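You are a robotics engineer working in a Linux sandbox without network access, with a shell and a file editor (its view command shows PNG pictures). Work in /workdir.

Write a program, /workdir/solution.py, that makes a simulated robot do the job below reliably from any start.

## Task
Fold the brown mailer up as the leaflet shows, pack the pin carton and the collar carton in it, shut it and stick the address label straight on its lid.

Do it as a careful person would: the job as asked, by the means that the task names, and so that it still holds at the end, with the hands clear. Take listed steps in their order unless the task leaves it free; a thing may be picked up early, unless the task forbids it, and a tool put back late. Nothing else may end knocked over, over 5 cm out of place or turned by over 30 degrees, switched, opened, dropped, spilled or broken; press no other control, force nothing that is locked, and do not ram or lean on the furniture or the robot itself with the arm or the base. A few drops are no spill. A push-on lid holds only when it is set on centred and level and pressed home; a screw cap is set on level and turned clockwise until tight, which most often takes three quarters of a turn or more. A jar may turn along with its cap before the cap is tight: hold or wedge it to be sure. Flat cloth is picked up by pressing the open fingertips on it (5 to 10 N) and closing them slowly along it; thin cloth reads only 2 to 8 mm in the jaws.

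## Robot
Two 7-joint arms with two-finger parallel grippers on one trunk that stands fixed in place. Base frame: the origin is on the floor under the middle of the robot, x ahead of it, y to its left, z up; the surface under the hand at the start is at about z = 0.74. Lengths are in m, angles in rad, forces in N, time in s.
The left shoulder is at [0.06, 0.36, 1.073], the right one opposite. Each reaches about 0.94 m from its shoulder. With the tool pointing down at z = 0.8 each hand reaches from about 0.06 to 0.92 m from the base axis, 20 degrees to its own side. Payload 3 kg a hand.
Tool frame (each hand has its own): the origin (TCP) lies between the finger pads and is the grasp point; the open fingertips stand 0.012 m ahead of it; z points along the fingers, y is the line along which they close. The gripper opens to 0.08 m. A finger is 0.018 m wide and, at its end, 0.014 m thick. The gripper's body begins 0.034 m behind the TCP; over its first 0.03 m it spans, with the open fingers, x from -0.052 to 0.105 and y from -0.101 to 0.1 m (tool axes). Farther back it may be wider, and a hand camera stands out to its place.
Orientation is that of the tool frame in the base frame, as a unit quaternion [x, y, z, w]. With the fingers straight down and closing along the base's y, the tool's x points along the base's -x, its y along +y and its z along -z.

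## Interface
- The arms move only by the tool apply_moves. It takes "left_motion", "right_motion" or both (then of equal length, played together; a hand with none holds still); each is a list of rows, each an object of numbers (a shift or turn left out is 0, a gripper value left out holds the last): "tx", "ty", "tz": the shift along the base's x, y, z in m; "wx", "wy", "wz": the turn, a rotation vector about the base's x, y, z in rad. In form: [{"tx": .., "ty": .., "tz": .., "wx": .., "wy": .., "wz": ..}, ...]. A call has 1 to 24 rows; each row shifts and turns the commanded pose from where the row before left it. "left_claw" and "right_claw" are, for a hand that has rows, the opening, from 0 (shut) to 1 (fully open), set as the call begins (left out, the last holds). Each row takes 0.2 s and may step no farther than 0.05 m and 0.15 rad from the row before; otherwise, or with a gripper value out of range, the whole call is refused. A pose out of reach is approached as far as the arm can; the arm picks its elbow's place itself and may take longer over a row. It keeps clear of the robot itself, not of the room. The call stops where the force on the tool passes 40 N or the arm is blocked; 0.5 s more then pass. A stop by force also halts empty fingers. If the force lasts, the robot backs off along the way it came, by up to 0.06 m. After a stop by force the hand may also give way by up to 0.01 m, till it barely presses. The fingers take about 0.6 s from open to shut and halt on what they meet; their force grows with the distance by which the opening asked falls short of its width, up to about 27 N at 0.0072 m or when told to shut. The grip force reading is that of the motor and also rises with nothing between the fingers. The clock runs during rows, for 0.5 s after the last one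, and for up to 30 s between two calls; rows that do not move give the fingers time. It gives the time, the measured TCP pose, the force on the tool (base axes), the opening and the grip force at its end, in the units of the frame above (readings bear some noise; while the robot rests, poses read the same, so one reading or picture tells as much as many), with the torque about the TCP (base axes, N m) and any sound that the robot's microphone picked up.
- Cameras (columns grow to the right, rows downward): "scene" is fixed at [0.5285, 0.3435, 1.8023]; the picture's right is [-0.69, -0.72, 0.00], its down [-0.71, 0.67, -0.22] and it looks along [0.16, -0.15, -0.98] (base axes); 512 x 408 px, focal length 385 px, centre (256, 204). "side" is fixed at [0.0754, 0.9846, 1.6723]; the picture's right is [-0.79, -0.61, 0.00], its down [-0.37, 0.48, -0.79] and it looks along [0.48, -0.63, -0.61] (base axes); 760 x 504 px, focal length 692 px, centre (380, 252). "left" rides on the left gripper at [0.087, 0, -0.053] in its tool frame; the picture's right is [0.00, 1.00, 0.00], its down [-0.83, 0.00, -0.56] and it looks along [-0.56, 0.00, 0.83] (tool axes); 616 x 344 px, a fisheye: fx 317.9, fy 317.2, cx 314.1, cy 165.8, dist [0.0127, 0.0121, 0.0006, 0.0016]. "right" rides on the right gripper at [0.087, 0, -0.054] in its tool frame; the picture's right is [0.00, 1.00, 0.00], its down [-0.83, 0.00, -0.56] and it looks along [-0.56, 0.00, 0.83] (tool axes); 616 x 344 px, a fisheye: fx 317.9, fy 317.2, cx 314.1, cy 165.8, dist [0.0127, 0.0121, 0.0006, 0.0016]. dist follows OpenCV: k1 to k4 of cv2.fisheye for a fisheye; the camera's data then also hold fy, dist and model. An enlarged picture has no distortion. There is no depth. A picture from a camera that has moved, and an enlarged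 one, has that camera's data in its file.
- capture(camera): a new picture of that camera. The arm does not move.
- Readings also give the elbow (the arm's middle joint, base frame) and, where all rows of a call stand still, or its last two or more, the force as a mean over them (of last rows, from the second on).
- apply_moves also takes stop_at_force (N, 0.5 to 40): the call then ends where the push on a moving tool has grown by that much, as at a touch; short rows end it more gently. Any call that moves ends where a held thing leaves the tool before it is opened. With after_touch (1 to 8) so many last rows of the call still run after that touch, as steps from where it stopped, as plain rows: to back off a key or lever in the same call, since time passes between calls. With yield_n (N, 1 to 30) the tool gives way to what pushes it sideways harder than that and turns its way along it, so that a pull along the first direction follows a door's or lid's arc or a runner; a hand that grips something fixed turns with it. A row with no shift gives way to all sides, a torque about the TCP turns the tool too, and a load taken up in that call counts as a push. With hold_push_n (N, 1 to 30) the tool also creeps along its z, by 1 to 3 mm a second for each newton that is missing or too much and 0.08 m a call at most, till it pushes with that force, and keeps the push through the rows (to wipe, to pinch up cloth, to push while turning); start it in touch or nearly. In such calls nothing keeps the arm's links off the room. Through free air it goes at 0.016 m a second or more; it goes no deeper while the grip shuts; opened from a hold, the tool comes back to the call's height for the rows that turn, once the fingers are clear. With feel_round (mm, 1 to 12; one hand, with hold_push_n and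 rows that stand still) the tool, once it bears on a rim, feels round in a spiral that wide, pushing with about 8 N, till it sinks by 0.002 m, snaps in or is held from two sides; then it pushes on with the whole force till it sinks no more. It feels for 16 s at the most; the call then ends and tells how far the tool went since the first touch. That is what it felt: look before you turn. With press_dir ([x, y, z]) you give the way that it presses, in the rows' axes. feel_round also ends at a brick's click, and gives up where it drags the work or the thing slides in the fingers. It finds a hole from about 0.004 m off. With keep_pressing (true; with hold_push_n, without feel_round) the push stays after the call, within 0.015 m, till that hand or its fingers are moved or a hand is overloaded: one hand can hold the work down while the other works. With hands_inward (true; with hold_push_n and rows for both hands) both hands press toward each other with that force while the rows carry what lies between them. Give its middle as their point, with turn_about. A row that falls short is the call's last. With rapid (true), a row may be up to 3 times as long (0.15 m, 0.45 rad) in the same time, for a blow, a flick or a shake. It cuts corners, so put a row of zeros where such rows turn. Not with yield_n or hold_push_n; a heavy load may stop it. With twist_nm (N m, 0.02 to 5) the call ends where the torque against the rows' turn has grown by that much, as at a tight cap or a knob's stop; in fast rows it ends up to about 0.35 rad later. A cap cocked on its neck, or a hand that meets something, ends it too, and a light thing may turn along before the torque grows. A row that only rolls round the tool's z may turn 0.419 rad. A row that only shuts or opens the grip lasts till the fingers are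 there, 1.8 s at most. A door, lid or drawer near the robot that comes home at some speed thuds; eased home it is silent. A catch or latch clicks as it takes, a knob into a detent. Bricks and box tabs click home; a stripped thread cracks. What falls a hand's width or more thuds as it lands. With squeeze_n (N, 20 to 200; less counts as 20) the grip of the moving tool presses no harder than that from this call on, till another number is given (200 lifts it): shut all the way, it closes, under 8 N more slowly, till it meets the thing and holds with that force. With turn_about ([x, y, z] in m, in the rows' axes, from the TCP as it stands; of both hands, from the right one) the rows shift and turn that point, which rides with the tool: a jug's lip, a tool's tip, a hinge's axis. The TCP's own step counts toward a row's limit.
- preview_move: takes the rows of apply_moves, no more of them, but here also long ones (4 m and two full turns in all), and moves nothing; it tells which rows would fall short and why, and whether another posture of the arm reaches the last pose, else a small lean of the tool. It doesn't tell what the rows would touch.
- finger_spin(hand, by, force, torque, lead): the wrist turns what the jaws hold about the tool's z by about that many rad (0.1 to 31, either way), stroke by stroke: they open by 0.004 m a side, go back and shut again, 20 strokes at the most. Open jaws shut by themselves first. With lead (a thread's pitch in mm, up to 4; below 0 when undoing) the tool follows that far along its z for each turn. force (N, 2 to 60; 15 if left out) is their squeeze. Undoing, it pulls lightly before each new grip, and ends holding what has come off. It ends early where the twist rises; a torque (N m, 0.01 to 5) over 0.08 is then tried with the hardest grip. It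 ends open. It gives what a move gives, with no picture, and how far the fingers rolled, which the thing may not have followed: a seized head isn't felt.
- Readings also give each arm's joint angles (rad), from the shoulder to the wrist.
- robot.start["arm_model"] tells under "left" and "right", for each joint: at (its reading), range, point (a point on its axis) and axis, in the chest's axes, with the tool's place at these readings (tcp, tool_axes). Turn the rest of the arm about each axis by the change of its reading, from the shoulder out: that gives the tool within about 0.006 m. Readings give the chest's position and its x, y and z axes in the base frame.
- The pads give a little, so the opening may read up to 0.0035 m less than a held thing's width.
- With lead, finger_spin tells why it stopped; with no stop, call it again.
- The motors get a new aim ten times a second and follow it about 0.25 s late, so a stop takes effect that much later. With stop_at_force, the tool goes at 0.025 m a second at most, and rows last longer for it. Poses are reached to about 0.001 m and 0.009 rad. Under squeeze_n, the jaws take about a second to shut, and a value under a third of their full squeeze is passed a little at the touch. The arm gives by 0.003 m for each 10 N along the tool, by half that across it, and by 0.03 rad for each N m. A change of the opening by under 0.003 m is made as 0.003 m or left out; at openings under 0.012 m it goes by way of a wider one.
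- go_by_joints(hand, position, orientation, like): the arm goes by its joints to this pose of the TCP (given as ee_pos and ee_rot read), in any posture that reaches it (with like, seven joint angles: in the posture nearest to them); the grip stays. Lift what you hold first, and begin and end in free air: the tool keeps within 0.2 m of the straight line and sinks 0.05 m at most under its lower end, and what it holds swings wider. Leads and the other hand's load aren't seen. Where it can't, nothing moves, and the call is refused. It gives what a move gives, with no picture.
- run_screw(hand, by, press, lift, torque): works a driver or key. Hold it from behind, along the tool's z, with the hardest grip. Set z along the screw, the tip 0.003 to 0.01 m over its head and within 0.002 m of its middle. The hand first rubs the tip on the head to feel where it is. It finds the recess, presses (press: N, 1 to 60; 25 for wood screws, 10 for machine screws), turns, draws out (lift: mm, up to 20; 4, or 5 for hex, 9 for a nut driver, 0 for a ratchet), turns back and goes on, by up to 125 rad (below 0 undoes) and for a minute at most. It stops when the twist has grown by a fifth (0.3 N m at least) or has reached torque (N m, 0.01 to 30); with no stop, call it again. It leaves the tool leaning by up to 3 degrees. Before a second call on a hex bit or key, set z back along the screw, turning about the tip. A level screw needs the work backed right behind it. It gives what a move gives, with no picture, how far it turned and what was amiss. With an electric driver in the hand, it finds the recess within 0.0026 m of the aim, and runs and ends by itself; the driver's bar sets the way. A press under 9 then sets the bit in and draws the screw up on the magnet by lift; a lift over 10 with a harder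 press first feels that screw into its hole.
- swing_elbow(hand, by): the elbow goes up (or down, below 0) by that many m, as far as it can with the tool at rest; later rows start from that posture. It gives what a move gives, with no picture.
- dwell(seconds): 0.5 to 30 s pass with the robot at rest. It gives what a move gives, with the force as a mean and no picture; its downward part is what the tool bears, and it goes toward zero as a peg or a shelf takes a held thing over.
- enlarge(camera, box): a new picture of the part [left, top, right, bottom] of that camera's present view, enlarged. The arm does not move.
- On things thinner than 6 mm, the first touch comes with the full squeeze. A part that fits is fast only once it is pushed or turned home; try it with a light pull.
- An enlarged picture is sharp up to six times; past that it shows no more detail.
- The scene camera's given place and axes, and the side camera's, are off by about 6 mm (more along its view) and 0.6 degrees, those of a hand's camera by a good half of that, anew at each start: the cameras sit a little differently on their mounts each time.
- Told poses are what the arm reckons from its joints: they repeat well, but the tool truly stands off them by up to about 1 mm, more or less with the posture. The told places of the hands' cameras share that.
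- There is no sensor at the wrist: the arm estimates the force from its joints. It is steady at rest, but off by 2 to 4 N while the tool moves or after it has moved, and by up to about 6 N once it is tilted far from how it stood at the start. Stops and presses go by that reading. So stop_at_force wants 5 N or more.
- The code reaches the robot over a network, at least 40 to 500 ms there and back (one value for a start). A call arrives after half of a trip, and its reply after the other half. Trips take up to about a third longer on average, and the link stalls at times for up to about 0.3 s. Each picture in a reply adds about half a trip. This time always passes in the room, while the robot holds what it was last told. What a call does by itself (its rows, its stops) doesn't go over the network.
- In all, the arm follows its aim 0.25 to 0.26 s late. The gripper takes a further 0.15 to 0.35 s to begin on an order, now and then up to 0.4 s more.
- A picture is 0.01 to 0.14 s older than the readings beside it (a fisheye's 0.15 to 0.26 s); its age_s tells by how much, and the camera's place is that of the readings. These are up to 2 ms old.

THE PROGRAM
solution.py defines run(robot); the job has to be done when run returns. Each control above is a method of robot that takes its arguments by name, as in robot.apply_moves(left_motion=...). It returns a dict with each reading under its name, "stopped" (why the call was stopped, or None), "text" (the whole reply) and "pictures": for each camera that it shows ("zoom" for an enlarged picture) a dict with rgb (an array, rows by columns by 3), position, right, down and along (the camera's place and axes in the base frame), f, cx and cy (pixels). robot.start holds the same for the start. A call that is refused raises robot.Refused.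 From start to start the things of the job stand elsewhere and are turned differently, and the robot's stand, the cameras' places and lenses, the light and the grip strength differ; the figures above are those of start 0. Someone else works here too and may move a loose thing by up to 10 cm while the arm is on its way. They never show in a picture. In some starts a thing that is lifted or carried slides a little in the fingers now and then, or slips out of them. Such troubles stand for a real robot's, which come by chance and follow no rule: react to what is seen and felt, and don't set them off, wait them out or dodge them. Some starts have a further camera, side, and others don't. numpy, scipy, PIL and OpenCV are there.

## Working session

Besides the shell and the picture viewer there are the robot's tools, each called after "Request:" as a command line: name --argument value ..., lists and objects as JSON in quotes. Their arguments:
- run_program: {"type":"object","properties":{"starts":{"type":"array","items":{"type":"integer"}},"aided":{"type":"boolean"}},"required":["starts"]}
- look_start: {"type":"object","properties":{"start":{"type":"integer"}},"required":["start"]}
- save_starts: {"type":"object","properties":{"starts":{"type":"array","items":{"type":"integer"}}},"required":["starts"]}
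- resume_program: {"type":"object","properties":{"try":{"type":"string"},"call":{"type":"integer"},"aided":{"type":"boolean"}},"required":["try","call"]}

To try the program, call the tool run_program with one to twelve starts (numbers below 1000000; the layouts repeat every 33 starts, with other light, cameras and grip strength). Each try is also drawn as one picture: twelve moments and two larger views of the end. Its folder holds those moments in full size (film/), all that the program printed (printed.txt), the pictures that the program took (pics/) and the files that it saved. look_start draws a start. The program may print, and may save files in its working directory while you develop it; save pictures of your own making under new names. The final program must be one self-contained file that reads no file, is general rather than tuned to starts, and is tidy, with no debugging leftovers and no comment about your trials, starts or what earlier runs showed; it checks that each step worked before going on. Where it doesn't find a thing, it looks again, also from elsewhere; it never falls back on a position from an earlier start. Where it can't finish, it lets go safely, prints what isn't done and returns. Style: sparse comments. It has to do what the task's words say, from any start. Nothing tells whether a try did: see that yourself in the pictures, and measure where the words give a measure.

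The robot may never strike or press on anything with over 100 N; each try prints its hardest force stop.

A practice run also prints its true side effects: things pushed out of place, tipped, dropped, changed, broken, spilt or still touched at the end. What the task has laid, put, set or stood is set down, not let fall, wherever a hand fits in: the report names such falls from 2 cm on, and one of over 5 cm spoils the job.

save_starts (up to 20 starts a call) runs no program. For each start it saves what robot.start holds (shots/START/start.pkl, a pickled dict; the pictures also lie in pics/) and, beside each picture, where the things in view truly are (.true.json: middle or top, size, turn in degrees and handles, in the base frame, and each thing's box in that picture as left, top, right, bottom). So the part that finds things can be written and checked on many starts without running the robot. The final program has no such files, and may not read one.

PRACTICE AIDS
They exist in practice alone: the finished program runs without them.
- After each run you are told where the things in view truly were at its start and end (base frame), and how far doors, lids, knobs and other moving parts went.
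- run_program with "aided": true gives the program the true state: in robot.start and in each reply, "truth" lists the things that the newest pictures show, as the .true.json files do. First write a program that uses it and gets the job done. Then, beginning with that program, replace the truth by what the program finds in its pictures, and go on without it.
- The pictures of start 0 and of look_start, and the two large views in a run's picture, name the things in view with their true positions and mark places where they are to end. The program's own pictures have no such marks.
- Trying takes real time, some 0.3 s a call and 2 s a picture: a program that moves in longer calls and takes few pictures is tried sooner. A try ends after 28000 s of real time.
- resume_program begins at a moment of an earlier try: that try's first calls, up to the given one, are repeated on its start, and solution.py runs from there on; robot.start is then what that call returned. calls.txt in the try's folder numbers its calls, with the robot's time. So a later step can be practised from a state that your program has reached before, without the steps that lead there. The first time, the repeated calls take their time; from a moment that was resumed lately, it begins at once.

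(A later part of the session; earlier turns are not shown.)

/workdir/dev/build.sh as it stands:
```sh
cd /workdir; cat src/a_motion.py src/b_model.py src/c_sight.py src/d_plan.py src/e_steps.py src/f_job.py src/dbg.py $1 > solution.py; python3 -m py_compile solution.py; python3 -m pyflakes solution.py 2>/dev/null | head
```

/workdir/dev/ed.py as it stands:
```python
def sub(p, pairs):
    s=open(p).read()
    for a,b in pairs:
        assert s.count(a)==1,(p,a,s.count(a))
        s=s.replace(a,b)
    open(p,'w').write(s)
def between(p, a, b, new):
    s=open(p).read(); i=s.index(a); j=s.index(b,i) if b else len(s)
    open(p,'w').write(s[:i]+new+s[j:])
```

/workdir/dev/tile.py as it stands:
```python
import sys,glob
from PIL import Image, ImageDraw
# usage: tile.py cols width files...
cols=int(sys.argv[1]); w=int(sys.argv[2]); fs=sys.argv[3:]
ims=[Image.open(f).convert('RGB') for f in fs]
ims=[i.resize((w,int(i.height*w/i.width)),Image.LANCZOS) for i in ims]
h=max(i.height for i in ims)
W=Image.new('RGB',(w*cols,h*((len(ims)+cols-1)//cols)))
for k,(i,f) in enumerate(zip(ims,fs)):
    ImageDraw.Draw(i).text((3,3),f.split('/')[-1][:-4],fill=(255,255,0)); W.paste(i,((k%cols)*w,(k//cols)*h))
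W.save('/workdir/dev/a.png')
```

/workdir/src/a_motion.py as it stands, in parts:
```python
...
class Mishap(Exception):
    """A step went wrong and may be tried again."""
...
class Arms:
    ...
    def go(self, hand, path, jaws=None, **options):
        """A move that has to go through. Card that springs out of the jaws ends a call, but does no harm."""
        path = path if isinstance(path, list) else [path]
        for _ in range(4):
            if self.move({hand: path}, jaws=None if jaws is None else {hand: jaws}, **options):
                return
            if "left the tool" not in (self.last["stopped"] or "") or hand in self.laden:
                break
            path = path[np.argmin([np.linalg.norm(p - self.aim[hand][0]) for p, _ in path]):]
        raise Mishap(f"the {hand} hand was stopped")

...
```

View /workdir/dev/a.png

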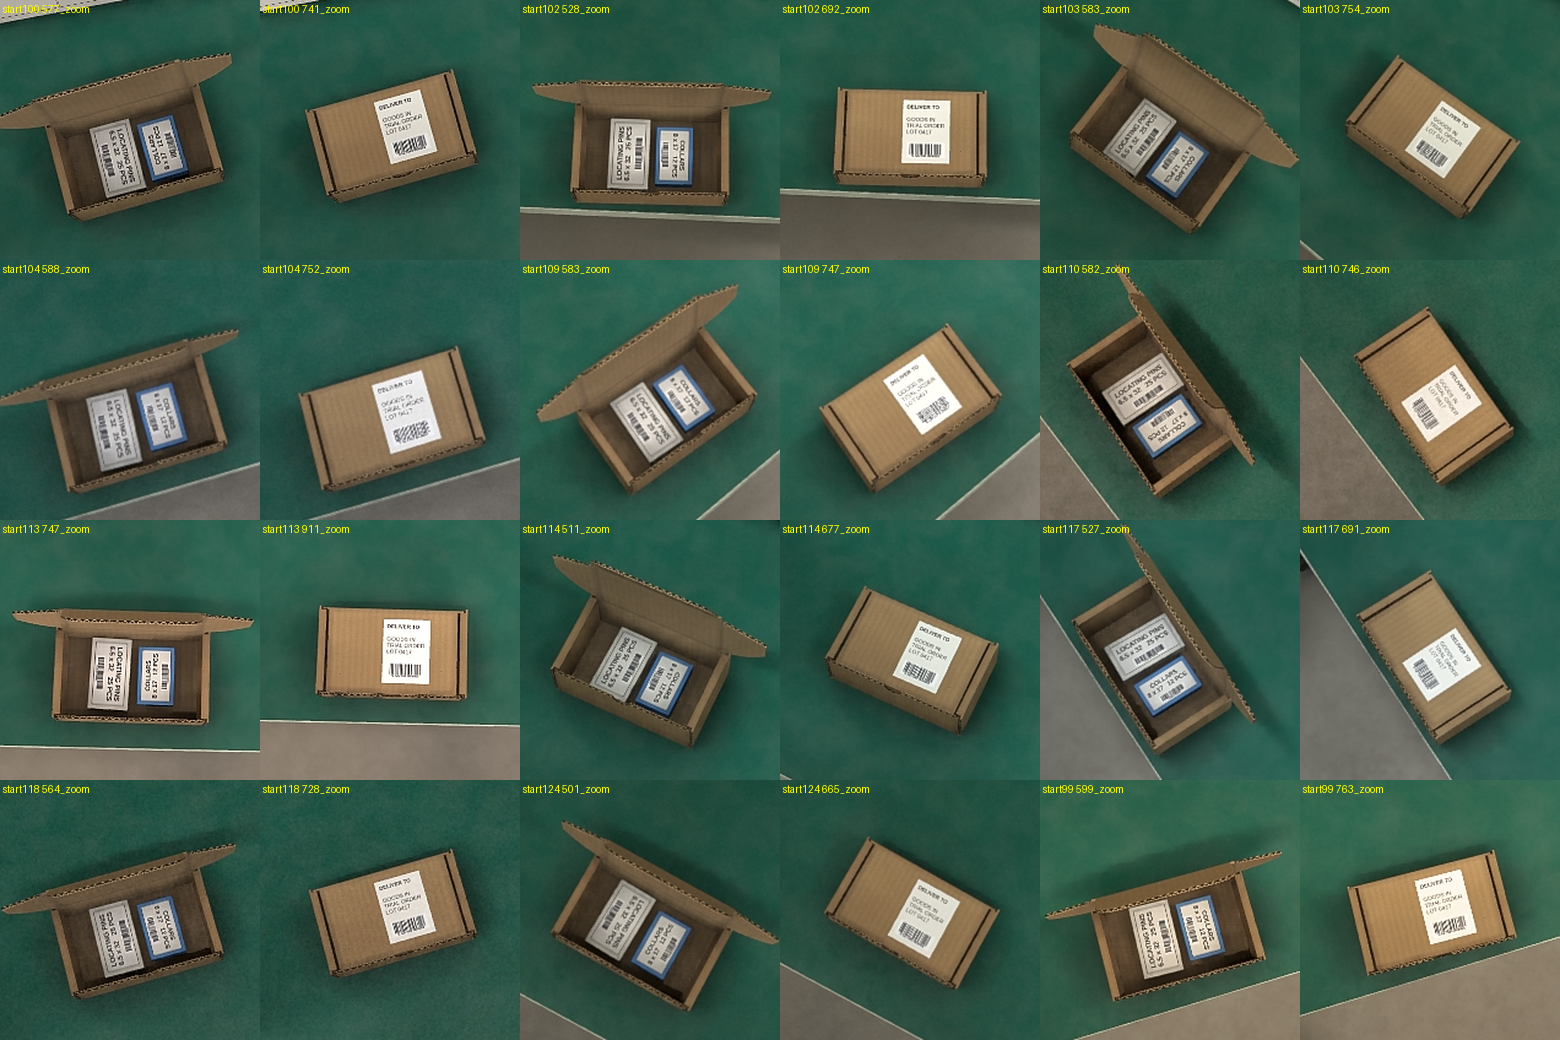

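```bash
cd /workdir && ls runs/068_start113/pics | grep png | sort -n | tr '\n' ' ' | sed 's/.png//g'; echo; fs=$(ls runs/068_start113/pics/*zoom.png | sort -t/ -k4 -n | head -48); python3 dev/tile.py 8 200 $fs
```

```text
000_left 000_right 000_scene 000_side 001_scene 006_scene 007_scene 012_zoom 013_left 014_right 019_zoom 020_left 022_right 028_left 029_right 030_scene 031_scene 032_scene 033_scene 037_left 052_scene 053_scene 057_left 071_scene 076_zoom 077_left 078_right 085_zoom 094_zoom 098_scene 105_zoom 106_left 107_right 113_zoom 122_zoom 129_scene 136_zoom 137_left 138_right 144_zoom 152_zoom 158_scene 165_zoom 166_left 167_right 173_zoom 179_zoom 184_scene 189_scene 193_zoom 194_left 195_right 201_zoom 208_zoom 213_scene 219_zoom 220_left 221_right 227_zoom 234_zoom 238_scene 244_zoom 245_left 246_right 252_zoom 258_zoom 264_scene 270_zoom 271_left 272_right 275_zoom 276_right 280_zoom 281_right 304_zoom 305_left 306_right 309_zoom 310_right 313_zoom 314_right 337_zoom 338_left 339_right 343_zoom 344_right 347_zoom 348_right 370_zoom 371_left 372_right 376_zoom 377_right 380_zoom 381_right 403_zoom 404_left 405_right 409_zoom 410_left 413_zoom 414_left 440_zoom 441_left 442_right 447_zoom 448_right 458_zoom 459_left 460_right 464_zoom 465_right 500_zoom 501_left 502_right 506_zoom 507_left 542_zoom 543_left 544_right 548_zoom 549_right 572_zoom 573_left 574_right 578_zoom 579_right 613_zoom 614_left 615_right 620_zoom 621_left 643_zoom 644_left 645_right 650_zoom 651_left 678_zoom 679_left 680_right 685_zoom 686_left 687_right 690_left 693_scene 696_left 700_left 703_left 712_left 716_zoom 717_left 718_right 721_left 724_scene 727_left 731_left 734_left 743_left 747_zoom 748_left 749_right 753_zoom 754_right 778_zoom 779_left 780_right 784_zoom 785_left 809_zoom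 810_left 811_right 814_zoom 815_right 825_zoom 826_left 827_right 830_zoom 831_right 848_zoom 849_left 850_right 854_scene 857_right 861_left 869_zoom 870_left 872_zoom 873_left 908_zoom 909_left 910_right 911_zoom 912_left 913_right 
```

View /workdir/dev/a.png

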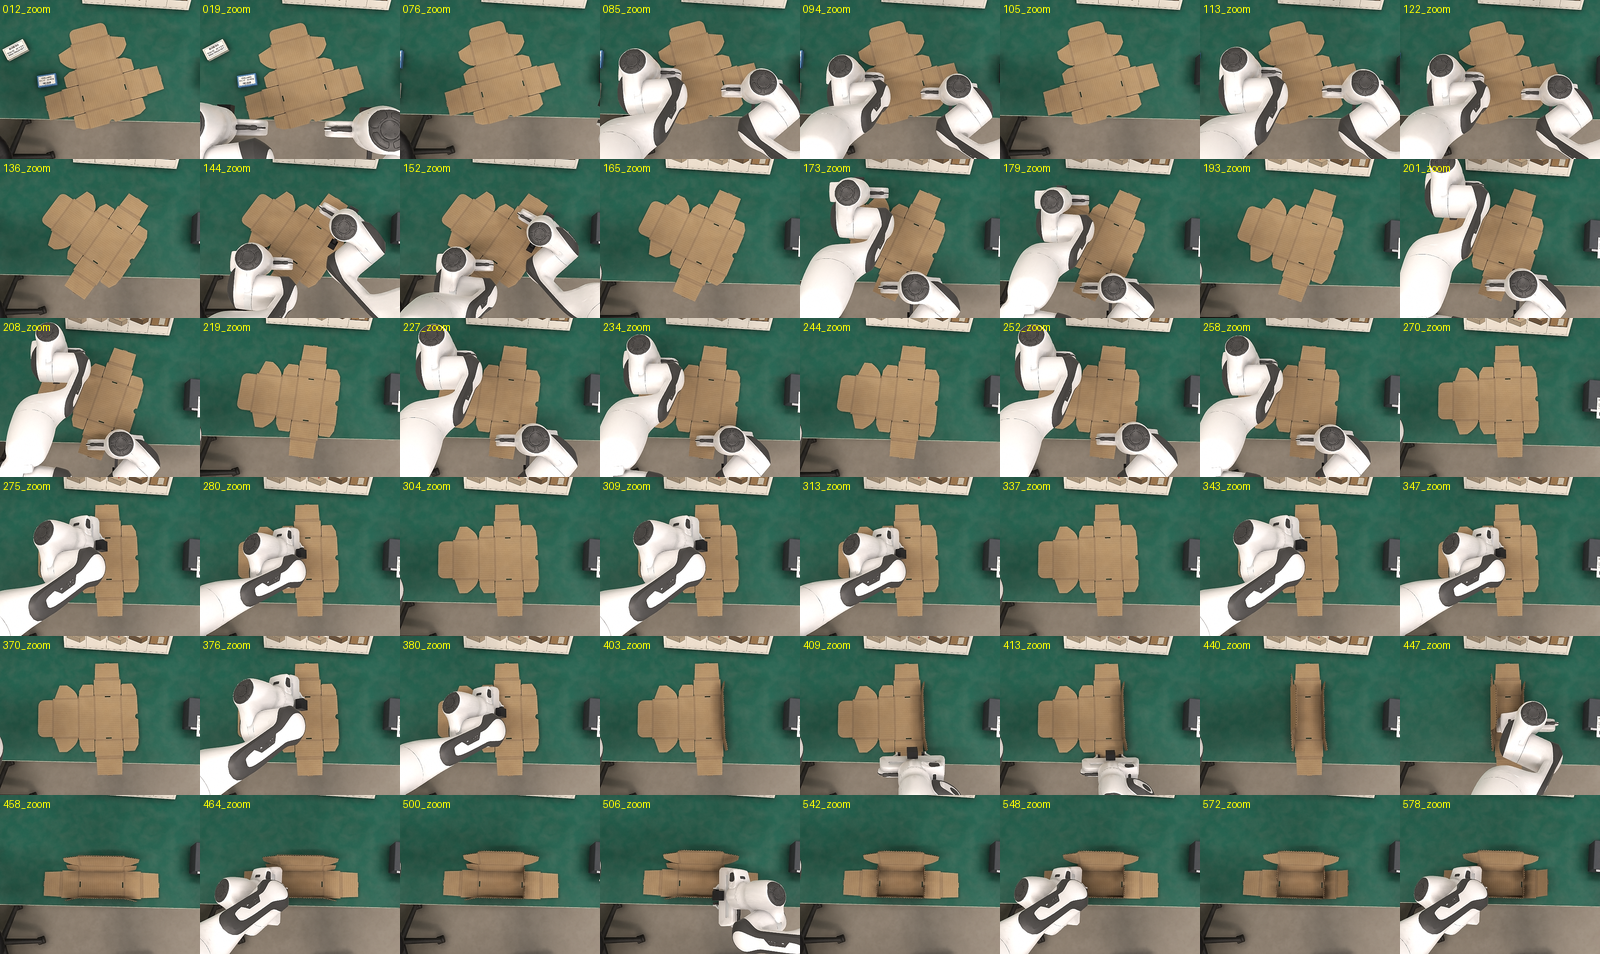

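```bash
cd /workdir && cat dev/mkres.py dev/lg.sh; python3 - <<'EOF'
import sys; sys.path.insert(0,'dev')
from ed import sub
sub('src/a_motion.py', [('''        raise Mishap(f"the {hand} hand was stopped")''', '''        raise Mishap(f"the {hand} hand was stopped ({self.last['stopped'] or 'out of reach'})")''')])
EOF
bash dev/build.sh; sed -n 240,275p runs/068_start113/calls.txt | tr '\n' ';'
```

```text
# usage: mkres.py try call 'code'  -> dev/x.py that restores the job state as of the last look before that call
import sys,pickle,numpy as np,base64,zlib
t,call,code=sys.argv[1],int(sys.argv[2]),sys.argv[3]
S=pickle.load(open(f'/workdir/runs/{t}/survey.pkl','rb')); L=[l for l in pickle.load(open(f'/workdir/runs/{t}/looks.pkl','rb')) if l['n']<=call+1]
S['table']['room']=S['table']['room'].astype(np.int16)
if L: S['look']={k:L[-1][k] for k in ('states','near','result') if k in L[-1]}
blob=base64.b64encode(zlib.compress(pickle.dumps(S))).decode()
open('/workdir/dev/x.py','w').write(f'''
def run(robot):
    import base64, zlib
    S = pickle.loads(zlib.decompress(base64.b64decode("{blob}")))
    job = Job(dbg_wrap(robot)); A = job.arms
    job.eyes.mounts[:] = S['mounts']; job.table = Table.__new__(Table); job.table.__dict__ = S['table']
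    job.places = [frame_at(p) for p in S['places']]; job.cartons = {{n: frame_at(p) for n, p in S['cartons'].items()}}; job.box = frame_at(S['box'])
    if 'look' in S:
        r = S['look'].get('result') or (S['look']['near'], S['look']['states'][0], S['look']['states'][0])
        job.box, job.folds = Mailer(*r[0], r[1] if isinstance(r[1], dict) else {{}}), r[2]
        if not isinstance(r[1], dict): job.box.pieces = r[1]
    job.misfit = 0; dbg_survey(job)
    try:
'''+''.join('        '+l+'\n' for l in code.split('\n'))+'''    except (Failed, Mishap) as e: print('FAILED', e)
    dbg_end(job)
''')
grep -v 'heard\|look t\|edge \|\] \(raise\|turn\|roll\|fold\|shut\) [a-z ]*$\|inside\|survey\|^\[[0-9]*\] bw=\|^\.$\|^ *$\|slide {\|slid?\|lid at\|seat_tab.*held thing\|shut_lid.*held thing\|label on lid\|\] label \[\|in hand\|glance\|again\|end \(pin\|collar\|t=\)' runs/$1/printed.txt | cut -c1-${2:-170}
240 512.4 s apply_moves;241 512.7 s enlarge;242 513.2 s capture;243 516.1 s apply_moves;244 518.6 s go_by_joints;245 520.8 s apply_moves;246 522.8 s apply_moves;247 525.6 s apply_moves;248 528.0 s apply_moves;249 533.1 s apply_moves;250 535.8 s apply_moves;251 538.6 s apply_moves;252 543.2 s apply_moves;253 545.7 s apply_moves;254 550.5 s dwell;255 554.9 s apply_moves;256 557.8 s apply_moves;257 559.8 s apply_moves;258 561.9 s apply_moves;259 564.7 s go_by_joints;260 567.3 s apply_moves;261 569.8 s go_by_joints;262 571.1 s dwell;263 571.4 s enlarge;264 572.0 s capture;265 572.5 s capture;266 587.3 s go_by_joints;267 589.3 s apply_moves;268 589.7 s enlarge;269 590.2 s capture;270 592.3 s apply_moves;271 595.0 s apply_moves;272 595.3 s enlarge;273 595.8 s capture;274 598.7 s apply_moves;275 601.1 s go_by_joints;
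```

Request:
run_program --starts '[113,118,103,100,114,110]' --aided true

```text
start 113: the program ran to its end; ended at 1725 s after 719 calls; force stops 1, the hardest at 40 N; side effects: none; picture: runs/069_start113/film.png
truly, at the start (base frame, m): brown mailer middle [0.603, 0.239, 0.741], turned -73.0 degrees; pin carton middle [0.76, 0.581, 0.75], turned 121.0 degrees; brown mailer inside top [0.607, 0.24, 0.743], turned -73.0 degrees; collar carton middle [0.644, 0.453, 0.749], turned -80.0 degrees; address label middle [0.634, -0.19, 0.815], turned -95.0 degrees; brown mailer left inner wall middle [0.549, 0.419, 0.741], turned to -0.0 degrees (shut 90.0, open 0.0); brown mailer left wall top middle [0.559, 0.387, 0.741], turned to -0.0 degrees (shut 90.0, open 0.0); brown mailer left front ear middle [0.494, 0.318, 0.741], turned to -0.0 degrees (shut 90.0, open 0.0); brown mailer left outer wall middle [0.569, 0.354, 0.741], turned to -0.0 degrees (shut 90.0, open 0.0); brown mailer left back ear middle [0.651, 0.365, 0.741], turned to 0.0 degrees (shut 90.0, open 0.0); brown mailer front wall middle [0.524, 0.215, 0.741], turned to 0.0 degrees (shut 90.0, open 0.0); brown mailer back wall middle [0.683, 0.263, 0.741], turned to -0.0 degrees (shut 90.0, open 0.0); brown mailer left lid wing middle [0.732, 0.382, 0.741], turned to 0.0 degrees (shut 90.0, open 0.0); brown mailer right front ear middle [0.556, 0.112, 0.741], turned to -0.0 degrees (shut 90.0, open 0.0); brown mailer lid middle [0.761, 0.286, 0.741], turned to -0.0 degrees (shut 90.0, open 0.0); brown mailer right outer wall middle [0.638, 0.124, 0.741], turned to -0.0 degrees (shut 90.0, open 0.0)
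truly, at the end (base frame, m): brown mailer middle [0.587, 0.204, 0.741], turned -92.0 degrees; pin carton middle [0.591, 0.231, 0.753], turned 176.0 degrees; brown mailer inside top [0.591, 0.204, 0.743], turned -92.0 degrees; collar carton middle [0.588, 0.176, 0.752], turned -2.0 degrees; address label middle [0.587, 0.187, 0.804], turned -92.0 degrees
truly, parts that move: brown mailer left inner wall turns from 90 (shut) to 0 (open) degrees: -0 at the start, -0 to 111.4 on the way, 88.5 at the end; brown mailer left wall top turns from 90 (shut) to 0 (open) degrees: -0 at the start, -0.3 to 98.1 on the way, 90.8 at the end; brown mailer left front ear turns from 90 (shut) to 0 (open) degrees: -0 at the start, -27.9 to 151.7 on the way, 89.4 at the end; brown mailer left outer wall turns from 90 (shut) to 0 (open) degrees: -0 at the start, -1.1 to 90.4 on the way, 89.6 at the end; brown mailer left back ear turns from 90 (shut) to 0 (open) degrees: 0 at the start, -25.9 to 149.3 on the way, 89.5 at the end; brown mailer front wall turns from 90 (shut) to 0 (open) degrees: 0 at the start, 0 to 146.9 on the way, 89.2 at the end; brown mailer back wall turns from 90 (shut) to 0 (open) degrees: -0 at the start, -0.1 to 147.4 on the way, 91.2 at the end; brown mailer left lid wing turns from 90 (shut) to 0 (open) degrees: 0 at the start, 0 to 159.2 on the way, 93.5 at the end

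start 118: the program ran to its end; ended at 1458 s after 700 calls; force stops 0; side effects: none; picture: runs/069_start118/film.png
truly, at the start (base frame, m): brown mailer middle [0.569, 0.085, 0.741], turned 167.0 degrees; pin carton middle [0.495, 0.419, 0.75], turned -113.0 degrees; brown mailer inside top [0.568, 0.081, 0.743], turned 167.0 degrees; collar carton middle [0.642, 0.264, 0.749], turned 175.0 degrees; address label middle [0.665, -0.298, 0.815], turned -72.0 degrees; brown mailer left lid wing middle [0.63, -0.097, 0.741], turned to 0.0 degrees (shut 90.0, open 0.0); brown mailer lid middle [0.533, -0.075, 0.741], turned to -0.0 degrees (shut 90.0, open 0.0); brown mailer left back ear middle [0.656, -0.018, 0.741], turned to 0.0 degrees (shut 90.0, open 0.0); brown mailer tuck flap middle [0.516, -0.151, 0.741], turned to -0.0 degrees (shut 90.0, open 0.0); label feeder middle [0.708, -0.284, 0.777], turned -72.0 degrees; brown mailer back wall middle [0.551, 0.004, 0.741], turned to -0.0 degrees (shut 90.0, open 0.0); brown mailer left outer wall middle [0.686, 0.059, 0.741], turned to -0.0 degrees (shut 90.0, open 0.0); brown mailer left wall top middle [0.72, 0.051, 0.741], turned to -0.0 degrees (shut 90.0, open 0.0); brown mailer right lid wing middle [0.435, -0.053, 0.741], turned to 0.0 degrees (shut 90.0, open 0.0); brown mailer left inner wall middle [0.753, 0.044, 0.741], turned to -0.0 degrees (shut 90.0, open 0.0); brown mailer right front ear middle [0.482, 0.189, 0.741], turned to -0.0 degrees (shut 90.0, open 0.0)
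truly, at the end (base frame, m): brown mailer middle [0.547, 0.076, 0.741], turned -90.0 degrees; pin carton middle [0.553, 0.104, 0.753], turned -1.0 degrees; brown mailer inside top [0.551, 0.076, 0.743], turned -90.0 degrees; collar carton middle [0.55, 0.048, 0.752], turned -180.0 degrees; address label middle [0.547, 0.06, 0.804], turned -90.0 degrees
truly, parts that move: brown mailer left lid wing turns from 90 (shut) to 0 (open) degrees: 0 at the start, 0 to 159.7 on the way, 93 at the end; brown mailer lid turns from 90 (shut) to 0 (open) degrees: -0 at the start, -0 to 91.5 on the way, 91.5 at the end; brown mailer left back ear turns from 90 (shut) to 0 (open) degrees: 0 at the start, -25.3 to 150.2 on the way, 89.5 at the end; brown mailer tuck flap turns from 90 (shut) to 0 (open) degrees: -0 at the start, -0.1 to 114.7 on the way, 88.1 at the end; brown mailer back wall turns from 90 (shut) to 0 (open) degrees: -0 at the start, -0 to 147.2 on the way, 91.2 at the end; brown mailer left outer wall turns from 90 (shut) to 0 (open) degrees: -0 at the start, -1.8 to 90.4 on the way, 89.6 at the end; brown mailer left wall top turns from 90 (shut) to 0 (open) degrees: -0 at the start, -0.9 to 98.1 on the way, 90.7 at the end; brown mailer right lid wing turns from 90 (shut) to 0 (open) degrees: 0 at the start, 0 to 158.4 on the way, 91.8 at the end

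start 103: the program ran to its end; ended at 1357 s after 535 calls; force stops 0; side effects: none; picture: runs/069_start103/film.png
truly, at the start (base frame, m): brown mailer middle [0.617, -0.047, 0.742], turned 149.0 degrees; pin carton middle [0.542, 0.286, 0.75], turned 29.0 degrees; brown mailer inside top [0.615, -0.05, 0.743], turned 149.0 degrees; collar carton middle [0.516, 0.394, 0.749], turned 51.0 degrees; address label middle [0.648, -0.369, 0.815], turned -87.0 degrees; label feeder middle [0.693, -0.367, 0.777], turned -87.0 degrees; brown mailer left lid wing middle [0.619, -0.239, 0.742], turned to 0.0 degrees (shut 90.0, open 0.0); brown mailer tuck flap middle [0.493, -0.255, 0.742], turned to -0.0 degrees (shut 90.0, open 0.0); brown mailer lid middle [0.533, -0.188, 0.742], turned to 0.0 degrees (shut 90.0, open 0.0); brown mailer left back ear middle [0.667, -0.172, 0.741], turned to 0.0 degrees (shut 90.0, open 0.0); brown mailer back wall middle [0.574, -0.118, 0.741], turned to 0.0 degrees (shut 90.0, open 0.0); brown mailer left outer wall middle [0.72, -0.108, 0.742], turned to -0.0 degrees (shut 90.0, open 0.0); brown mailer right lid wing middle [0.447, -0.137, 0.742], turned to -0.0 degrees (shut 90.0, open 0.0); brown mailer left wall top middle [0.75, -0.126, 0.742], turned to -0.0 degrees (shut 90.0, open 0.0); brown mailer left inner wall middle [0.779, -0.143, 0.742], turned to -0.0 degrees (shut 90.0, open 0.0); brown mailer right back ear middle [0.483, -0.062, 0.741], turned to 0.0 degrees (shut 90.0, open 0.0)
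truly, at the end (base frame, m): brown mailer middle [0.549, 0.002, 0.741], turned -87.0 degrees; pin carton middle [0.552, 0.027, 0.753], turned 3.0 degrees; brown mailer inside top [0.553, 0.002, 0.743], turned -87.0 degrees; collar carton middle [0.531, 0.179, 0.749], turned -176.0 degrees; address label middle [0.648, -0.369, 0.815], turned -87.0 degrees; brown mailer left lid wing middle [0.594, 0.104, 0.854], turned to 10.6 degrees (shut 90.0, open 0.0); brown mailer left wall top middle [0.544, 0.087, 0.804], turned to 91.4 degrees (shut 90.0, open 0.0); brown mailer left outer wall middle [0.544, 0.09, 0.773], turned to 89.6 degrees (shut 90.0, open 0.0); brown mailer left front ear middle [0.515, 0.085, 0.772], turned to 89.4 degrees (shut 90.0, open 0.0); brown mailer left inner wall middle [0.545, 0.083, 0.774], turned to 88.0 degrees (shut 90.0, open 0.0); brown mailer left back ear middle [0.574, 0.088, 0.772], turned to 89.4 degrees (shut 90.0, open 0.0); brown mailer tuck flap middle [0.599, 0.005, 0.931], turned to 20.4 degrees (shut 90.0, open 0.0); brown mailer lid middle [0.604, 0.005, 0.854], turned to -2.7 degrees (shut 90.0, open 0.0); brown mailer front wall middle [0.498, -0.001, 0.773], turned to 89.7 degrees (shut 90.0, open 0.0); brown mailer back wall middle [0.601, 0.005, 0.773], turned to 89.3 degrees (shut 90.0, open 0.0); brown mailer right wall top middle [0.554, -0.083, 0.804], turned to 91.8 degrees (shut 90.0, open 0.0)
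truly, parts that move: brown mailer left lid wing turns from 90 (shut) to 0 (open) degrees: 0 at the start, 0 to 10.6 on the way, 10.6 at the end; brown mailer tuck flap turns from 90 (shut) to 0 (open) degrees: -0 at the start, -0 to 46.8 on the way, 20.4 at the end; brown mailer lid turns from 90 (shut) to 0 (open) degrees: 0 at the start, -2.7 to 13.3 on the way, -2.7 at the end; brown mailer left back ear turns from 90 (shut) to 0 (open) degrees: 0 at the start, -22.8 to 147.5 on the way, 89.4 at the end; brown mailer back wall turns from 90 (shut) to 0 (open) degrees: 0 at the start, 0 to 146.2 on the way, 89.3 at the end; brown mailer left outer wall turns from 90 (shut) to 0 (open) degrees: -0 at the start, -1.5 to 90.4 on the way, 89.6 at the end; brown mailer right lid wing turns from 90 (shut) to 0 (open) degrees: -0 at the start, -0.9 to 0.5 on the way, -0.7 at the end; brown mailer left wall top turns from 90 (shut) to 0 (open) degrees: -0 at the start, -0.3 to 98.1 on the way, 91.4 at the end

start 100: the program ran to its end; ended at 1096 s after 473 calls; force stops 3, the hardest at 45 N; side effects: none; picture: runs/069_start100/film.png
truly, at the start (base frame, m): brown mailer middle [0.5, -0.035, 0.741], turned 119.0 degrees; pin carton middle [0.412, 0.279, 0.75], turned -164.0 degrees; brown mailer inside top [0.497, -0.037, 0.743], turned 119.0 degrees; collar carton middle [0.696, 0.303, 0.749], turned -18.0 degrees; address label middle [0.436, -0.372, 0.815], turned -86.0 degrees; brown mailer left back ear middle [0.481, -0.169, 0.741], turned to 0.0 degrees (shut 90.0, open 0.0); brown mailer left wall top middle [0.575, -0.171, 0.741], turned to -0.0 degrees (shut 90.0, open 0.0); brown mailer left outer wall middle [0.558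, -0.14, 0.741], turned to -0.0 degrees (shut 90.0, open 0.0); brown mailer left inner wall middle [0.592, -0.2, 0.741], turned to -0.0 degrees (shut 90.0, open 0.0); brown mailer left lid wing middle [0.405, -0.202, 0.741], turned to 0.0 degrees (shut 90.0, open 0.0); label feeder middle [0.481, -0.369, 0.777], turned -86.0 degrees; brown mailer back wall middle [0.428, -0.075, 0.741], turned to -0.0 degrees (shut 90.0, open 0.0); brown mailer left front ear middle [0.624, -0.09, 0.741], turned to -0.0 degrees (shut 90.0, open 0.0); brown mailer lid middle [0.356, -0.115, 0.741], turned to -0.0 degrees (shut 90.0, open 0.0); brown mailer front wall middle [0.573, 0.005, 0.741], turned to 0.0 degrees (shut 90.0, open 0.0); brown mailer right inner wall middle [0.409, 0.13, 0.741], turned to -0.0 degrees (shut 90.0, open 0.0)
truly, at the end (base frame, m): brown mailer middle [0.557, 0.083, 0.741], turned -90.0 degrees; pin carton middle [0.617, 0.565, 0.75], turned -180.0 degrees; brown mailer inside top [0.561, 0.083, 0.743], turned -90.0 degrees; collar carton middle [0.482, 0.563, 0.749], turned 0.0 degrees; address label middle [0.436, -0.372, 0.815], turned -86.0 degrees; label feeder middle [0.481, -0.369, 0.777], turned -86.0 degrees; brown mailer right lid wing middle [0.616, -0.016, 0.854], turned to 13.1 degrees (shut 90.0, open 0.0); brown mailer left lid wing middle [0.621, 0.183, 0.853], turned to -0.6 degrees (shut 90.0, open 0.0); brown mailer right wall top middle [0.558, -0.051, 0.789], turned to 41.5 degrees (shut 90.0, open 0.0); brown mailer right inner wall middle [0.557, -0.024, 0.806], turned to 67.4 degrees (shut 90.0, open 0.0); brown mailer left inner wall middle [0.556, 0.272, 0.742], turned to 0.3 degrees (shut 90.0, open 0.0); brown mailer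 tuck flap middle [0.614, 0.083, 0.93], turned to 21.2 degrees (shut 90.0, open 0.0); brown mailer left wall top middle [0.556, 0.238, 0.742], turned to 0.4 degrees (shut 90.0, open 0.0); brown mailer right outer wall middle [0.557, -0.028, 0.764], turned to 44.4 degrees (shut 90.0, open 0.0); brown mailer right front ear middle [0.528, -0.004, 0.772], turned to 86.4 degrees (shut 90.0, open 0.0); brown mailer left front ear middle [0.527, 0.169, 0.772], turned to 86.8 degrees (shut 90.0, open 0.0)
truly, parts that move: brown mailer left back ear turns from 90 (shut) to 0 (open) degrees: 0 at the start, -23.7 to 148.3 on the way, 84.9 at the end; brown mailer left wall top turns from 90 (shut) to 0 (open) degrees: -0 at the start, -0 to 1.3 on the way, 0.4 at the end; brown mailer left outer wall turns from 90 (shut) to 0 (open) degrees: -0 at the start, -1.1 to 0.7 on the way, 0.1 at the end; brown mailer left inner wall turns from 90 (shut) to 0 (open) degrees: -0 at the start, -0 to 0.5 on the way, 0.3 at the end; brown mailer left lid wing turns from 90 (shut) to 0 (open) degrees: 0 at the start, -0.8 to 0 on the way, -0.6 at the end; brown mailer back wall turns from 90 (shut) to 0 (open) degrees: -0 at the start, -0 to 146.6 on the way, 80.6 at the end; brown mailer left front ear turns from 90 (shut) to 0 (open) degrees: -0 at the start, -55 to 151 on the way, 86.8 at the end; brown mailer lid turns from 90 (shut) to 0 (open) degrees: -0 at the start, -0 to 18 on the way, 6.7 at the end

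start 114: the program ran to its end; ended at 1300 s after 618 calls; force stops 1, the hardest at 40 N; side effects: none; picture: runs/069_start114/film.png
truly, at the start (base frame, m): brown mailer middle [0.483, 0.077, 0.741], turned -62.0 degrees; pin carton middle [0.495, 0.376, 0.75], turned 21.0 degrees; brown mailer inside top [0.486, 0.079, 0.743], turned -62.0 degrees; collar carton middle [0.623, 0.403, 0.749], turned 180.0 degrees; address label middle [0.633, -0.24, 0.815], turned -76.0 degrees; brown mailer left inner wall middle [0.395, 0.244, 0.741], turned to -0.0 degrees (shut 90.0, open 0.0); brown mailer left back ear middle [0.505, 0.21, 0.741], turned to 0.0 degrees (shut 90.0, open 0.0); brown mailer left wall top middle [0.411, 0.214, 0.741], turned to -0.0 degrees (shut 90.0, open 0.0); brown mailer left lid wing middle [0.582, 0.242, 0.741], turned to 0.0 degrees (shut 90.0, open 0.0); brown mailer left outer wall middle [0.427, 0.183, 0.741], turned to -0.0 degrees (shut 90.0, open 0.0); brown mailer right outer wall middle [0.538, -0.03, 0.741], turned to -0.0 degrees (shut 90.0, open 0.0); brown mailer right wall top middle [0.554, -0.061, 0.741], turned to -0.0 degrees (shut 90.0, open 0.0); brown mailer right front ear middle [0.46, -0.056, 0.741], turned to -0.0 degrees (shut 90.0, open 0.0); brown mailer right inner wall middle [0.57, -0.091, 0.741], turned to -0.0 degrees (shut 90.0, open 0.0); brown mailer right back ear middle [0.605, 0.019, 0.741], turned to 0.0 degrees (shut 90.0, open 0.0); brown mailer front wall middle [0.409, 0.039, 0.741], turned to 0.0 degrees (shut 90.0, open 0.0)
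truly, at the end (base frame, m): brown mailer middle [0.534, 0.148, 0.741], turned -91.0 degrees; pin carton middle [0.538, 0.174, 0.753], turned -2.0 degrees; brown mailer inside top [0.538, 0.148, 0.743], turned -91.0 degrees; collar carton middle [0.536, 0.12, 0.752], turned 179.0 degrees; address label middle [0.535, 0.13, 0.804], turned -91.0 degrees
truly, parts that move: brown mailer left inner wall turns from 90 (shut) to 0 (open) degrees: -0 at the start, -0 to 110 on the way, 87.1 at the end; brown mailer left back ear turns from 90 (shut) to 0 (open) degrees: 0 at the start, -24 to 147.9 on the way, 89.5 at the end; brown mailer left wall top turns from 90 (shut) to 0 (open) degrees: -0 at the start, -0.2 to 98.1 on the way, 92.3 at the end; brown mailer left lid wing turns from 90 (shut) to 0 (open) degrees: 0 at the start, 0 to 160.6 on the way, 93.9 at the end; brown mailer left outer wall turns from 90 (shut) to 0 (open) degrees: -0 at the start, -1.5 to 90.4 on the way, 89.6 at the end; brown mailer right outer wall turns from 90 (shut) to 0 (open) degrees: -0 at the start, -0.1 to 90.4 on the way, 89.6 at the end; brown mailer right wall top turns from 90 (shut) to 0 (open) degrees: -0 at the start, -0.9 to 94.6 on the way, 91 at the end; brown mailer right front ear turns from 90 (shut) to 0 (open) degrees: -0 at the start, -39.2 to 148.7 on the way, 89.4 at the end

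start 110: the program ran to its end; ended at 1935 s after 735 calls; force stops 0; side effects: none; picture: runs/069_start110/film.png
truly, at the start (base frame, m): brown mailer middle [0.62, 0.12, 0.741], turned -124.0 degrees; pin carton middle [0.6, 0.49, 0.75], turned 36.0 degrees; brown mailer inside top [0.623, 0.118, 0.743], turned -124.0 degrees; collar carton middle [0.768, 0.419, 0.749], turned 150.0 degrees; address label middle [0.78, -0.236, 0.815], turned -63.0 degrees; brown mailer right inner wall middle [0.515, -0.037, 0.741], turned to -0.0 degrees (shut 90.0, open 0.0); brown mailer right wall top middle [0.533, -0.009, 0.741], turned to -0.0 degrees (shut 90.0, open 0.0); brown mailer right front ear middle [0.492, 0.076, 0.741], turned to -0.0 degrees (shut 90.0, open 0.0); brown mailer right outer wall middle [0.553, 0.02, 0.741], turned to -0.0 degrees (shut 90.0, open 0.0); brown mailer left front ear middle [0.612, 0.255, 0.741], turned to -0.0 degrees (shut 90.0, open 0.0); brown mailer right back ear middle [0.627, -0.015, 0.741], turned to 0.0 degrees (shut 90.0, open 0.0); brown mailer front wall middle [0.551, 0.166, 0.741], turned to 0.0 degrees (shut 90.0, open 0.0); brown mailer right lid wing middle [0.7, -0.054, 0.741], turned to 0.0 degrees (shut 90.0, open 0.0); brown mailer left outer wall middle [0.686, 0.22, 0.741], turned to -0.0 degrees (shut 90.0, open 0.0); brown mailer left wall top middle [0.706, 0.249, 0.741], turned to -0.0 degrees (shut 90.0, open 0.0); brown mailer back wall middle [0.689, 0.074, 0.741], turned to -0.0 degrees (shut 90.0, open 0.0)
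truly, at the end (base frame, m): brown mailer middle [0.559, 0.031, 0.741], turned -93.0 degrees; pin carton middle [0.565, 0.056, 0.753], turned -4.0 degrees; brown mailer inside top [0.563, 0.031, 0.743], turned -93.0 degrees; collar carton middle [0.561, 0.002, 0.752], turned 177.0 degrees; address label middle [0.56, 0.013, 0.804], turned -92.0 degrees
truly, parts that move: brown mailer right inner wall turns from 90 (shut) to 0 (open) degrees: -0 at the start, -0 to 112.2 on the way, 87.3 at the end; brown mailer right wall top turns from 90 (shut) to 0 (open) degrees: -0 at the start, -0.2 to 98.3 on the way, 92 at the end; brown mailer right front ear turns from 90 (shut) to 0 (open) degrees: -0 at the start, -27.9 to 150.1 on the way, 89.4 at the end; brown mailer right outer wall turns from 90 (shut) to 0 (open) degrees: -0 at the start, -0.1 to 90.4 on the way, 89.6 at the end; brown mailer left front ear turns from 90 (shut) to 0 (open) degrees: -0 at the start, -27.9 to 151.1 on the way, 89.4 at the end; brown mailer right back ear turns from 90 (shut) to 0 (open) degrees: 0 at the start, -27.8 to 150.1 on the way, 89.5 at the end; brown mailer front wall turns from 90 (shut) to 0 (open) degrees: 0 at the start, 0 to 147.1 on the way, 89.2 at the end; brown mailer right lid wing turns from 90 (shut) to 0 (open) degrees: 0 at the start, 0 to 158.6 on the way, 93.2 at the end
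```

```bash
cd /workdir; for s in 103 100; do echo "=== $s"; grep -v '^\.$\|^ *$' runs/069_start$s/printed.txt | cut -c1-230 | tail -45; done
```

```text
=== 103
[171]   edge 0.6 [1 9 0] [-1 -7 30] | [ 0 12  9] [-1 -7 30]
[183] raise the back wall
[191]   look t=479 at [518.  64.   4.] err [ 1.1  0.4 -0.1] misfit [0, 36142, 24969, 18774, 99999, 40432] bw=85 fw=89 lbe=-9 lfe=-26 lid=3 rbe=-9 rfe=-26 tf=22
[208]   look t=530 at [545.   3. -90.] err [0.2 1.7 0.3] misfit [0] bw=80 fw=89 lbe=-9 lfe=-26 lid=3 rbe=-9 rfe=-26 tf=22
[240] turn the ears in
[248]   look t=635 at [545.   3. -89.] err [ 0.4  1.6 -0.3] misfit [0, 554, 141, 694] bw=77 fw=90 lbe=-9 lfe=-25 rbe=86 rfe=90 tf=22
[280] turn the ears in
[288]   look t=742 at [545.   3. -89.] err [ 0.7  1.3 -0.1] misfit [0, 425, 172, 590] bw=76 fw=90 lbe=86 lfe=88 llw=6 lid=3 rbe=86 rfe=90 tf=22
[301]   edge 0.8 [  0 -13   2] [ 0  2 21] | [ -2 -14   8] [ 0  4 21]
[309] raise a side wall
[317]   look t=825 at [546.   4. -89.] err [-0.1  1.1  0.2] misfit [0, 7005, 4880, 1359, 7873] bw=76 fw=89 lbe=86 lfe=88 llw=6 lid=3 rbe=86 rfe=90 riw=12 row=49 tf=22
[346]   > ['seat_tab'] heard: click
[348] roll a side wall in
[356]   look t=924 at [550.   4. -87.] err [-0.   0.8  0.3] misfit [0, 2627, 6791] bw=89 fw=89 lbe=86 lfe=87 llw=6 lid=3 rbe=89 rfe=89 riw=86 row=90 rwt=93 tf=21
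[369]   edge 0.6 [2 9 3] [-1 -2 20] | [-2 13  6] [-2 -4 19]
[377] raise a side wall
[385]   look t=1008 at [549.   2. -86.] err [-0.1 -0.1 -0.4] misfit [93, 6814, 4351, 1045, 7296] bw=88 fw=90 lbe=86 lfe=88 liw=11 llw=9 low=49 rbe=89 rfe=89 riw=87 row=90 rwt=92 tf=21
[390]    unmoved [  0. 249.]
[405]   STOPPED ['seat_tab'] stopped in row 4 (left hand): the held thing left the tool; the commanded pose is now the measured one
[407]   > ['seat_tab'] heard: click
[411] roll a side wall in
[419]   look t=1096 at [549.   3. -87.] err [0.2 0.8 0.4] misfit [150, 1452, 4185] bw=89 fw=90 lbe=89 lfe=89 liw=88 llw=11 low=90 lwt=92 lid=-3 rbe=89 rfe=89 riw=88 row=90 rwt=92 tf=20
[425]   look t=1111 at [549.   3. -87.] err [0.1 0.6 0.4] misfit [157] bw=89 fw=90 lbe=89 lfe=89 liw=88 llw=11 low=90 lwt=92 lid=-3 rbe=89 rfe=89 riw=88 row=90 rwt=92 tf=20
[428] inside 0.00
[441] slid? 0.96 0 0
[450] inside 1.00
[456]   look t=1177 at [549.   2. -87.] err [0.2 0.5 0.4] misfit [158] bw=89 fw=90 lbe=89 lfe=89 liw=88 llw=11 low=90 lwt=92 lid=-3 rbe=89 rfe=89 riw=88 row=90 rwt=92 tf=20
[459] inside 0.00
[470]   STOPPED ['pack_carton'] stopped in row 24 (left hand): the held thing left the tool; the commanded pose is now the measured one
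While trying to pack the collar carton: the left hand was stopped (stopped in row 24 (left hand): the held thing left the tool; the commanded pose is now the measured one).
[479]   look t=1230 at [549.   2. -87.] err [0.2 0.4 0.5] misfit [148] bw=89 fw=90 lbe=89 lfe=89 liw=88 llw=11 low=90 lwt=92 lid=-3 rbe=89 rfe=89 riw=88 row=90 rwt=92 tf=20
[482] inside 0.00
While trying to pack the collar carton: the fingers met the collar carton's top.
[499]   look t=1274 at [549.   3. -87.] err [0.1 0.7 0.5] misfit [154] bw=89 fw=90 lbe=89 lfe=89 liw=88 llw=11 low=90 lwt=92 lid=-3 rbe=89 rfe=89 riw=88 row=90 rwt=92 tf=20
[502] inside 0.00
While trying to pack the collar carton: the fingers met the collar carton's top.
[519]   look t=1317 at [549.   3. -87.] err [0.3 0.6 0.5] misfit [144] bw=89 fw=90 lbe=89 lfe=89 liw=88 llw=11 low=90 lwt=91 lid=-3 rbe=89 rfe=89 riw=88 row=90 rwt=92 tf=20
[522] inside 0.00
While trying to pack the collar carton: the fingers met the collar carton's top.
Stopped: couldn't pack the collar carton. Not done: pack the cartons, shut the mailer, stick the label on.
[535] end address label [376.  79.  75.] yaw 0.0 tilt 0
[535] end pin carton [-25.   4.  13.] yaw 90.0 tilt 0
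[535] end collar carton [-178.   -9.    9.] yaw -89.0 tilt 0
[535] bw=89 fw=90 lbe=89 lfe=89 liw=88 llw=11 low=90 lwt=91 lid=-3 rbe=89 rfe=89 riw=88 row=90 rwt=92 tf=20
[535] end t=1356
=== 100
[26] survey t=34 blank [502. -34. 119.] err [ 1.9  1.4 -0.2] cartons [([2.1, 1.8, 0. ]), ([ 3.1,  2.2, -0.7])] edge 302.0 places [([480.,  60.]), ([560.,  80.])] room 64 24
[62]   look t=104 at [502. -34. 119.] err [ 1.6  1.4 -0.1] misfit [17] 
[62] slide {'left': ((133, 53.5, 1, 1), 180, 0), 'right': ((-133, -53.5, -1, -1), 120, 0)} [501.6 -33.6 118.9] [480.  60.   0.]
[86]   look t=158 at [493. -17. 105.] err [ 1.   1.7 -0.6] misfit [8] 
[86] slide {'left': ((133, 53.5, 1, 1), 180, 0), 'right': ((-133, -53.5, -1, -1), 90, 0)} [493.  -17.3 105.4] [480.  60.   0.]
[118]   look t=245 at [483.  59.   1.] err [ 1.1  0.9 -0.2] misfit [32] 
[133]   edge 0.6 [  0 -17   4] [-4  2 23] | [ -2 -18  10] [-4  5 22]
[141] raise the front wall
[149]   look t=312 at [484.  60.   1.] err [ 1.7  1.1 -0.2] misfit [15, 5632, 3013, 1633, 201, 9335] fw=89 lfe=-26 rfe=-26
[164]   edge 0.7 [ 1 14  0] [-1 -5 30] | [ 2 12  4] [-1 -6 30]
[176] raise the back wall
[184]   look t=410 at [483.  59.   0.] err [0.4 1.1 0.1] misfit [0, 42054, 27162, 20247, 19223, 42859] bw=85 fw=86 lbe=-9 lfe=-26 lid=5 rbe=-9 rfe=-26 tf=22
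[201]   look t=457 at [559.  81. -90.] err [0.3 1.1 0.2] misfit [101] bw=76 fw=89 lbe=-9 lfe=-26 lid=5 rbe=-9 rfe=-26 tf=22
[233] turn the ears in
[241]   look t=551 at [558.  81. -90.] err [ 1.2  0.9 -0.1] misfit [175, 699, 387, 908] bw=73 fw=89 lbe=-9 lfe=-26 lid=6 rbe=85 rfe=86 rlw=11 tf=22
[273] turn the ears in
[281]   look t=652 at [559.  81. -90.] err [ 0.8  2.  -0.4] misfit [92, 539, 215, 808] bw=78 fw=90 lbe=86 lfe=88 lid=6 rbe=85 rfe=86 rlw=9 tf=22
[286]    unmoved [  0. 295.]
[294]   edge 0.5 [  1 -14   2] [-4  2 20] | [ -1 -13   8] [-3  4 18]
[302] raise a side wall
[310]   look t=727 at [558.  81. -90.] err [ 0.4  1.9 -0.2] misfit [204, 7353, 5172, 1544, 8250] bw=77 fw=90 lbe=86 lfe=87 lid=6 rbe=85 rfe=86 riw=14 rlw=9 row=48 tf=22
[315]    unmoved [  0. 231.]
[361] roll a side wall in
[369]   look t=856 at [559.  86. -90.] err [-0.2  2.6 -0.7] misfit [1604, 243, 2598] bw=81 fw=89 lbe=85 lfe=87 lid=6 rbe=85 rfe=87 riw=68 rlw=13 row=52 rwt=41 tf=21
[374]    unmoved [ 42. 552.]
[391]   STOPPED ['roll_side'] stopped in row 5 (right hand): the force on the tool passed its limit at 40 N (the readings are from after the
While trying to roll a side wall in: the right hand was stopped (stopped in row 5 (right hand): the force on the tool passed its limit at 40 N (the readings are from after the stop); the commanded pose is now the measured one).
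[395] roll a side wall in
[403]   look t=932 at [558.  84. -90.] err [-0.5  2.   0.3] misfit [1842, 327, 327] bw=82 fw=89 lbe=85 lfe=87 lid=6 rbe=82 rfe=86 riw=67 rlw=13 row=48 rwt=42 tf=21
[408]    unmoved [ 80. 641.]
[425]   STOPPED ['roll_side'] stopped in row 5 (right hand): the force on the tool passed its limit at 40 N (the readings are from after the
While trying to roll a side wall in: the right hand was stopped (stopped in row 5 (right hand): the force on the tool passed its limit at 40 N (the readings are from after the stop); the commanded pose is now the measured one).
[429] roll a side wall in
[437]   look t=1010 at [557.  84. -90.] err [-0.6  1.6  0.2] misfit [1875, 334, 334] bw=81 fw=89 lbe=85 lfe=87 lid=7 rbe=80 rfe=86 riw=67 rlw=13 row=46 rwt=42 tf=21
[442]    unmoved [ 72. 696.]
[460]   STOPPED ['roll_side'] stopped in row 2 (right hand): the force on the tool passed its limit at 45 N (the readings are from after the
While trying to roll a side wall in: the right hand was stopped (stopped in row 2 (right hand): the force on the tool passed its limit at 45 N (the readings are from after the stop); the commanded pose is now the measured one).
[464] roll a side wall in
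[472]   look t=1085 at [557.  84. -90.] err [-0.3  1.1  0.1] misfit [2150, 340, 340] bw=81 fw=90 lbe=85 lfe=87 lid=7 rbe=79 rfe=86 riw=67 rlw=13 row=44 rwt=42 tf=21
Stopped: couldn't roll a side wall in. Not done: fold the mailer up, pack the cartons, shut the mailer, stick the label on.
[473] end address label [ 455. -121.   75.] yaw 4.0 tilt 0
[473] end pin carton [-482.   60.   10.] yaw -90.0 tilt 0
[473] end collar carton [-480.  -75.    9.] yaw 90.0 tilt 0
[473] bw=81 fw=90 lbe=85 lfe=87 lid=7 rbe=79 rfe=86 riw=67 rlw=13 row=44 rwt=42 tf=21
[473] end t=1085
```

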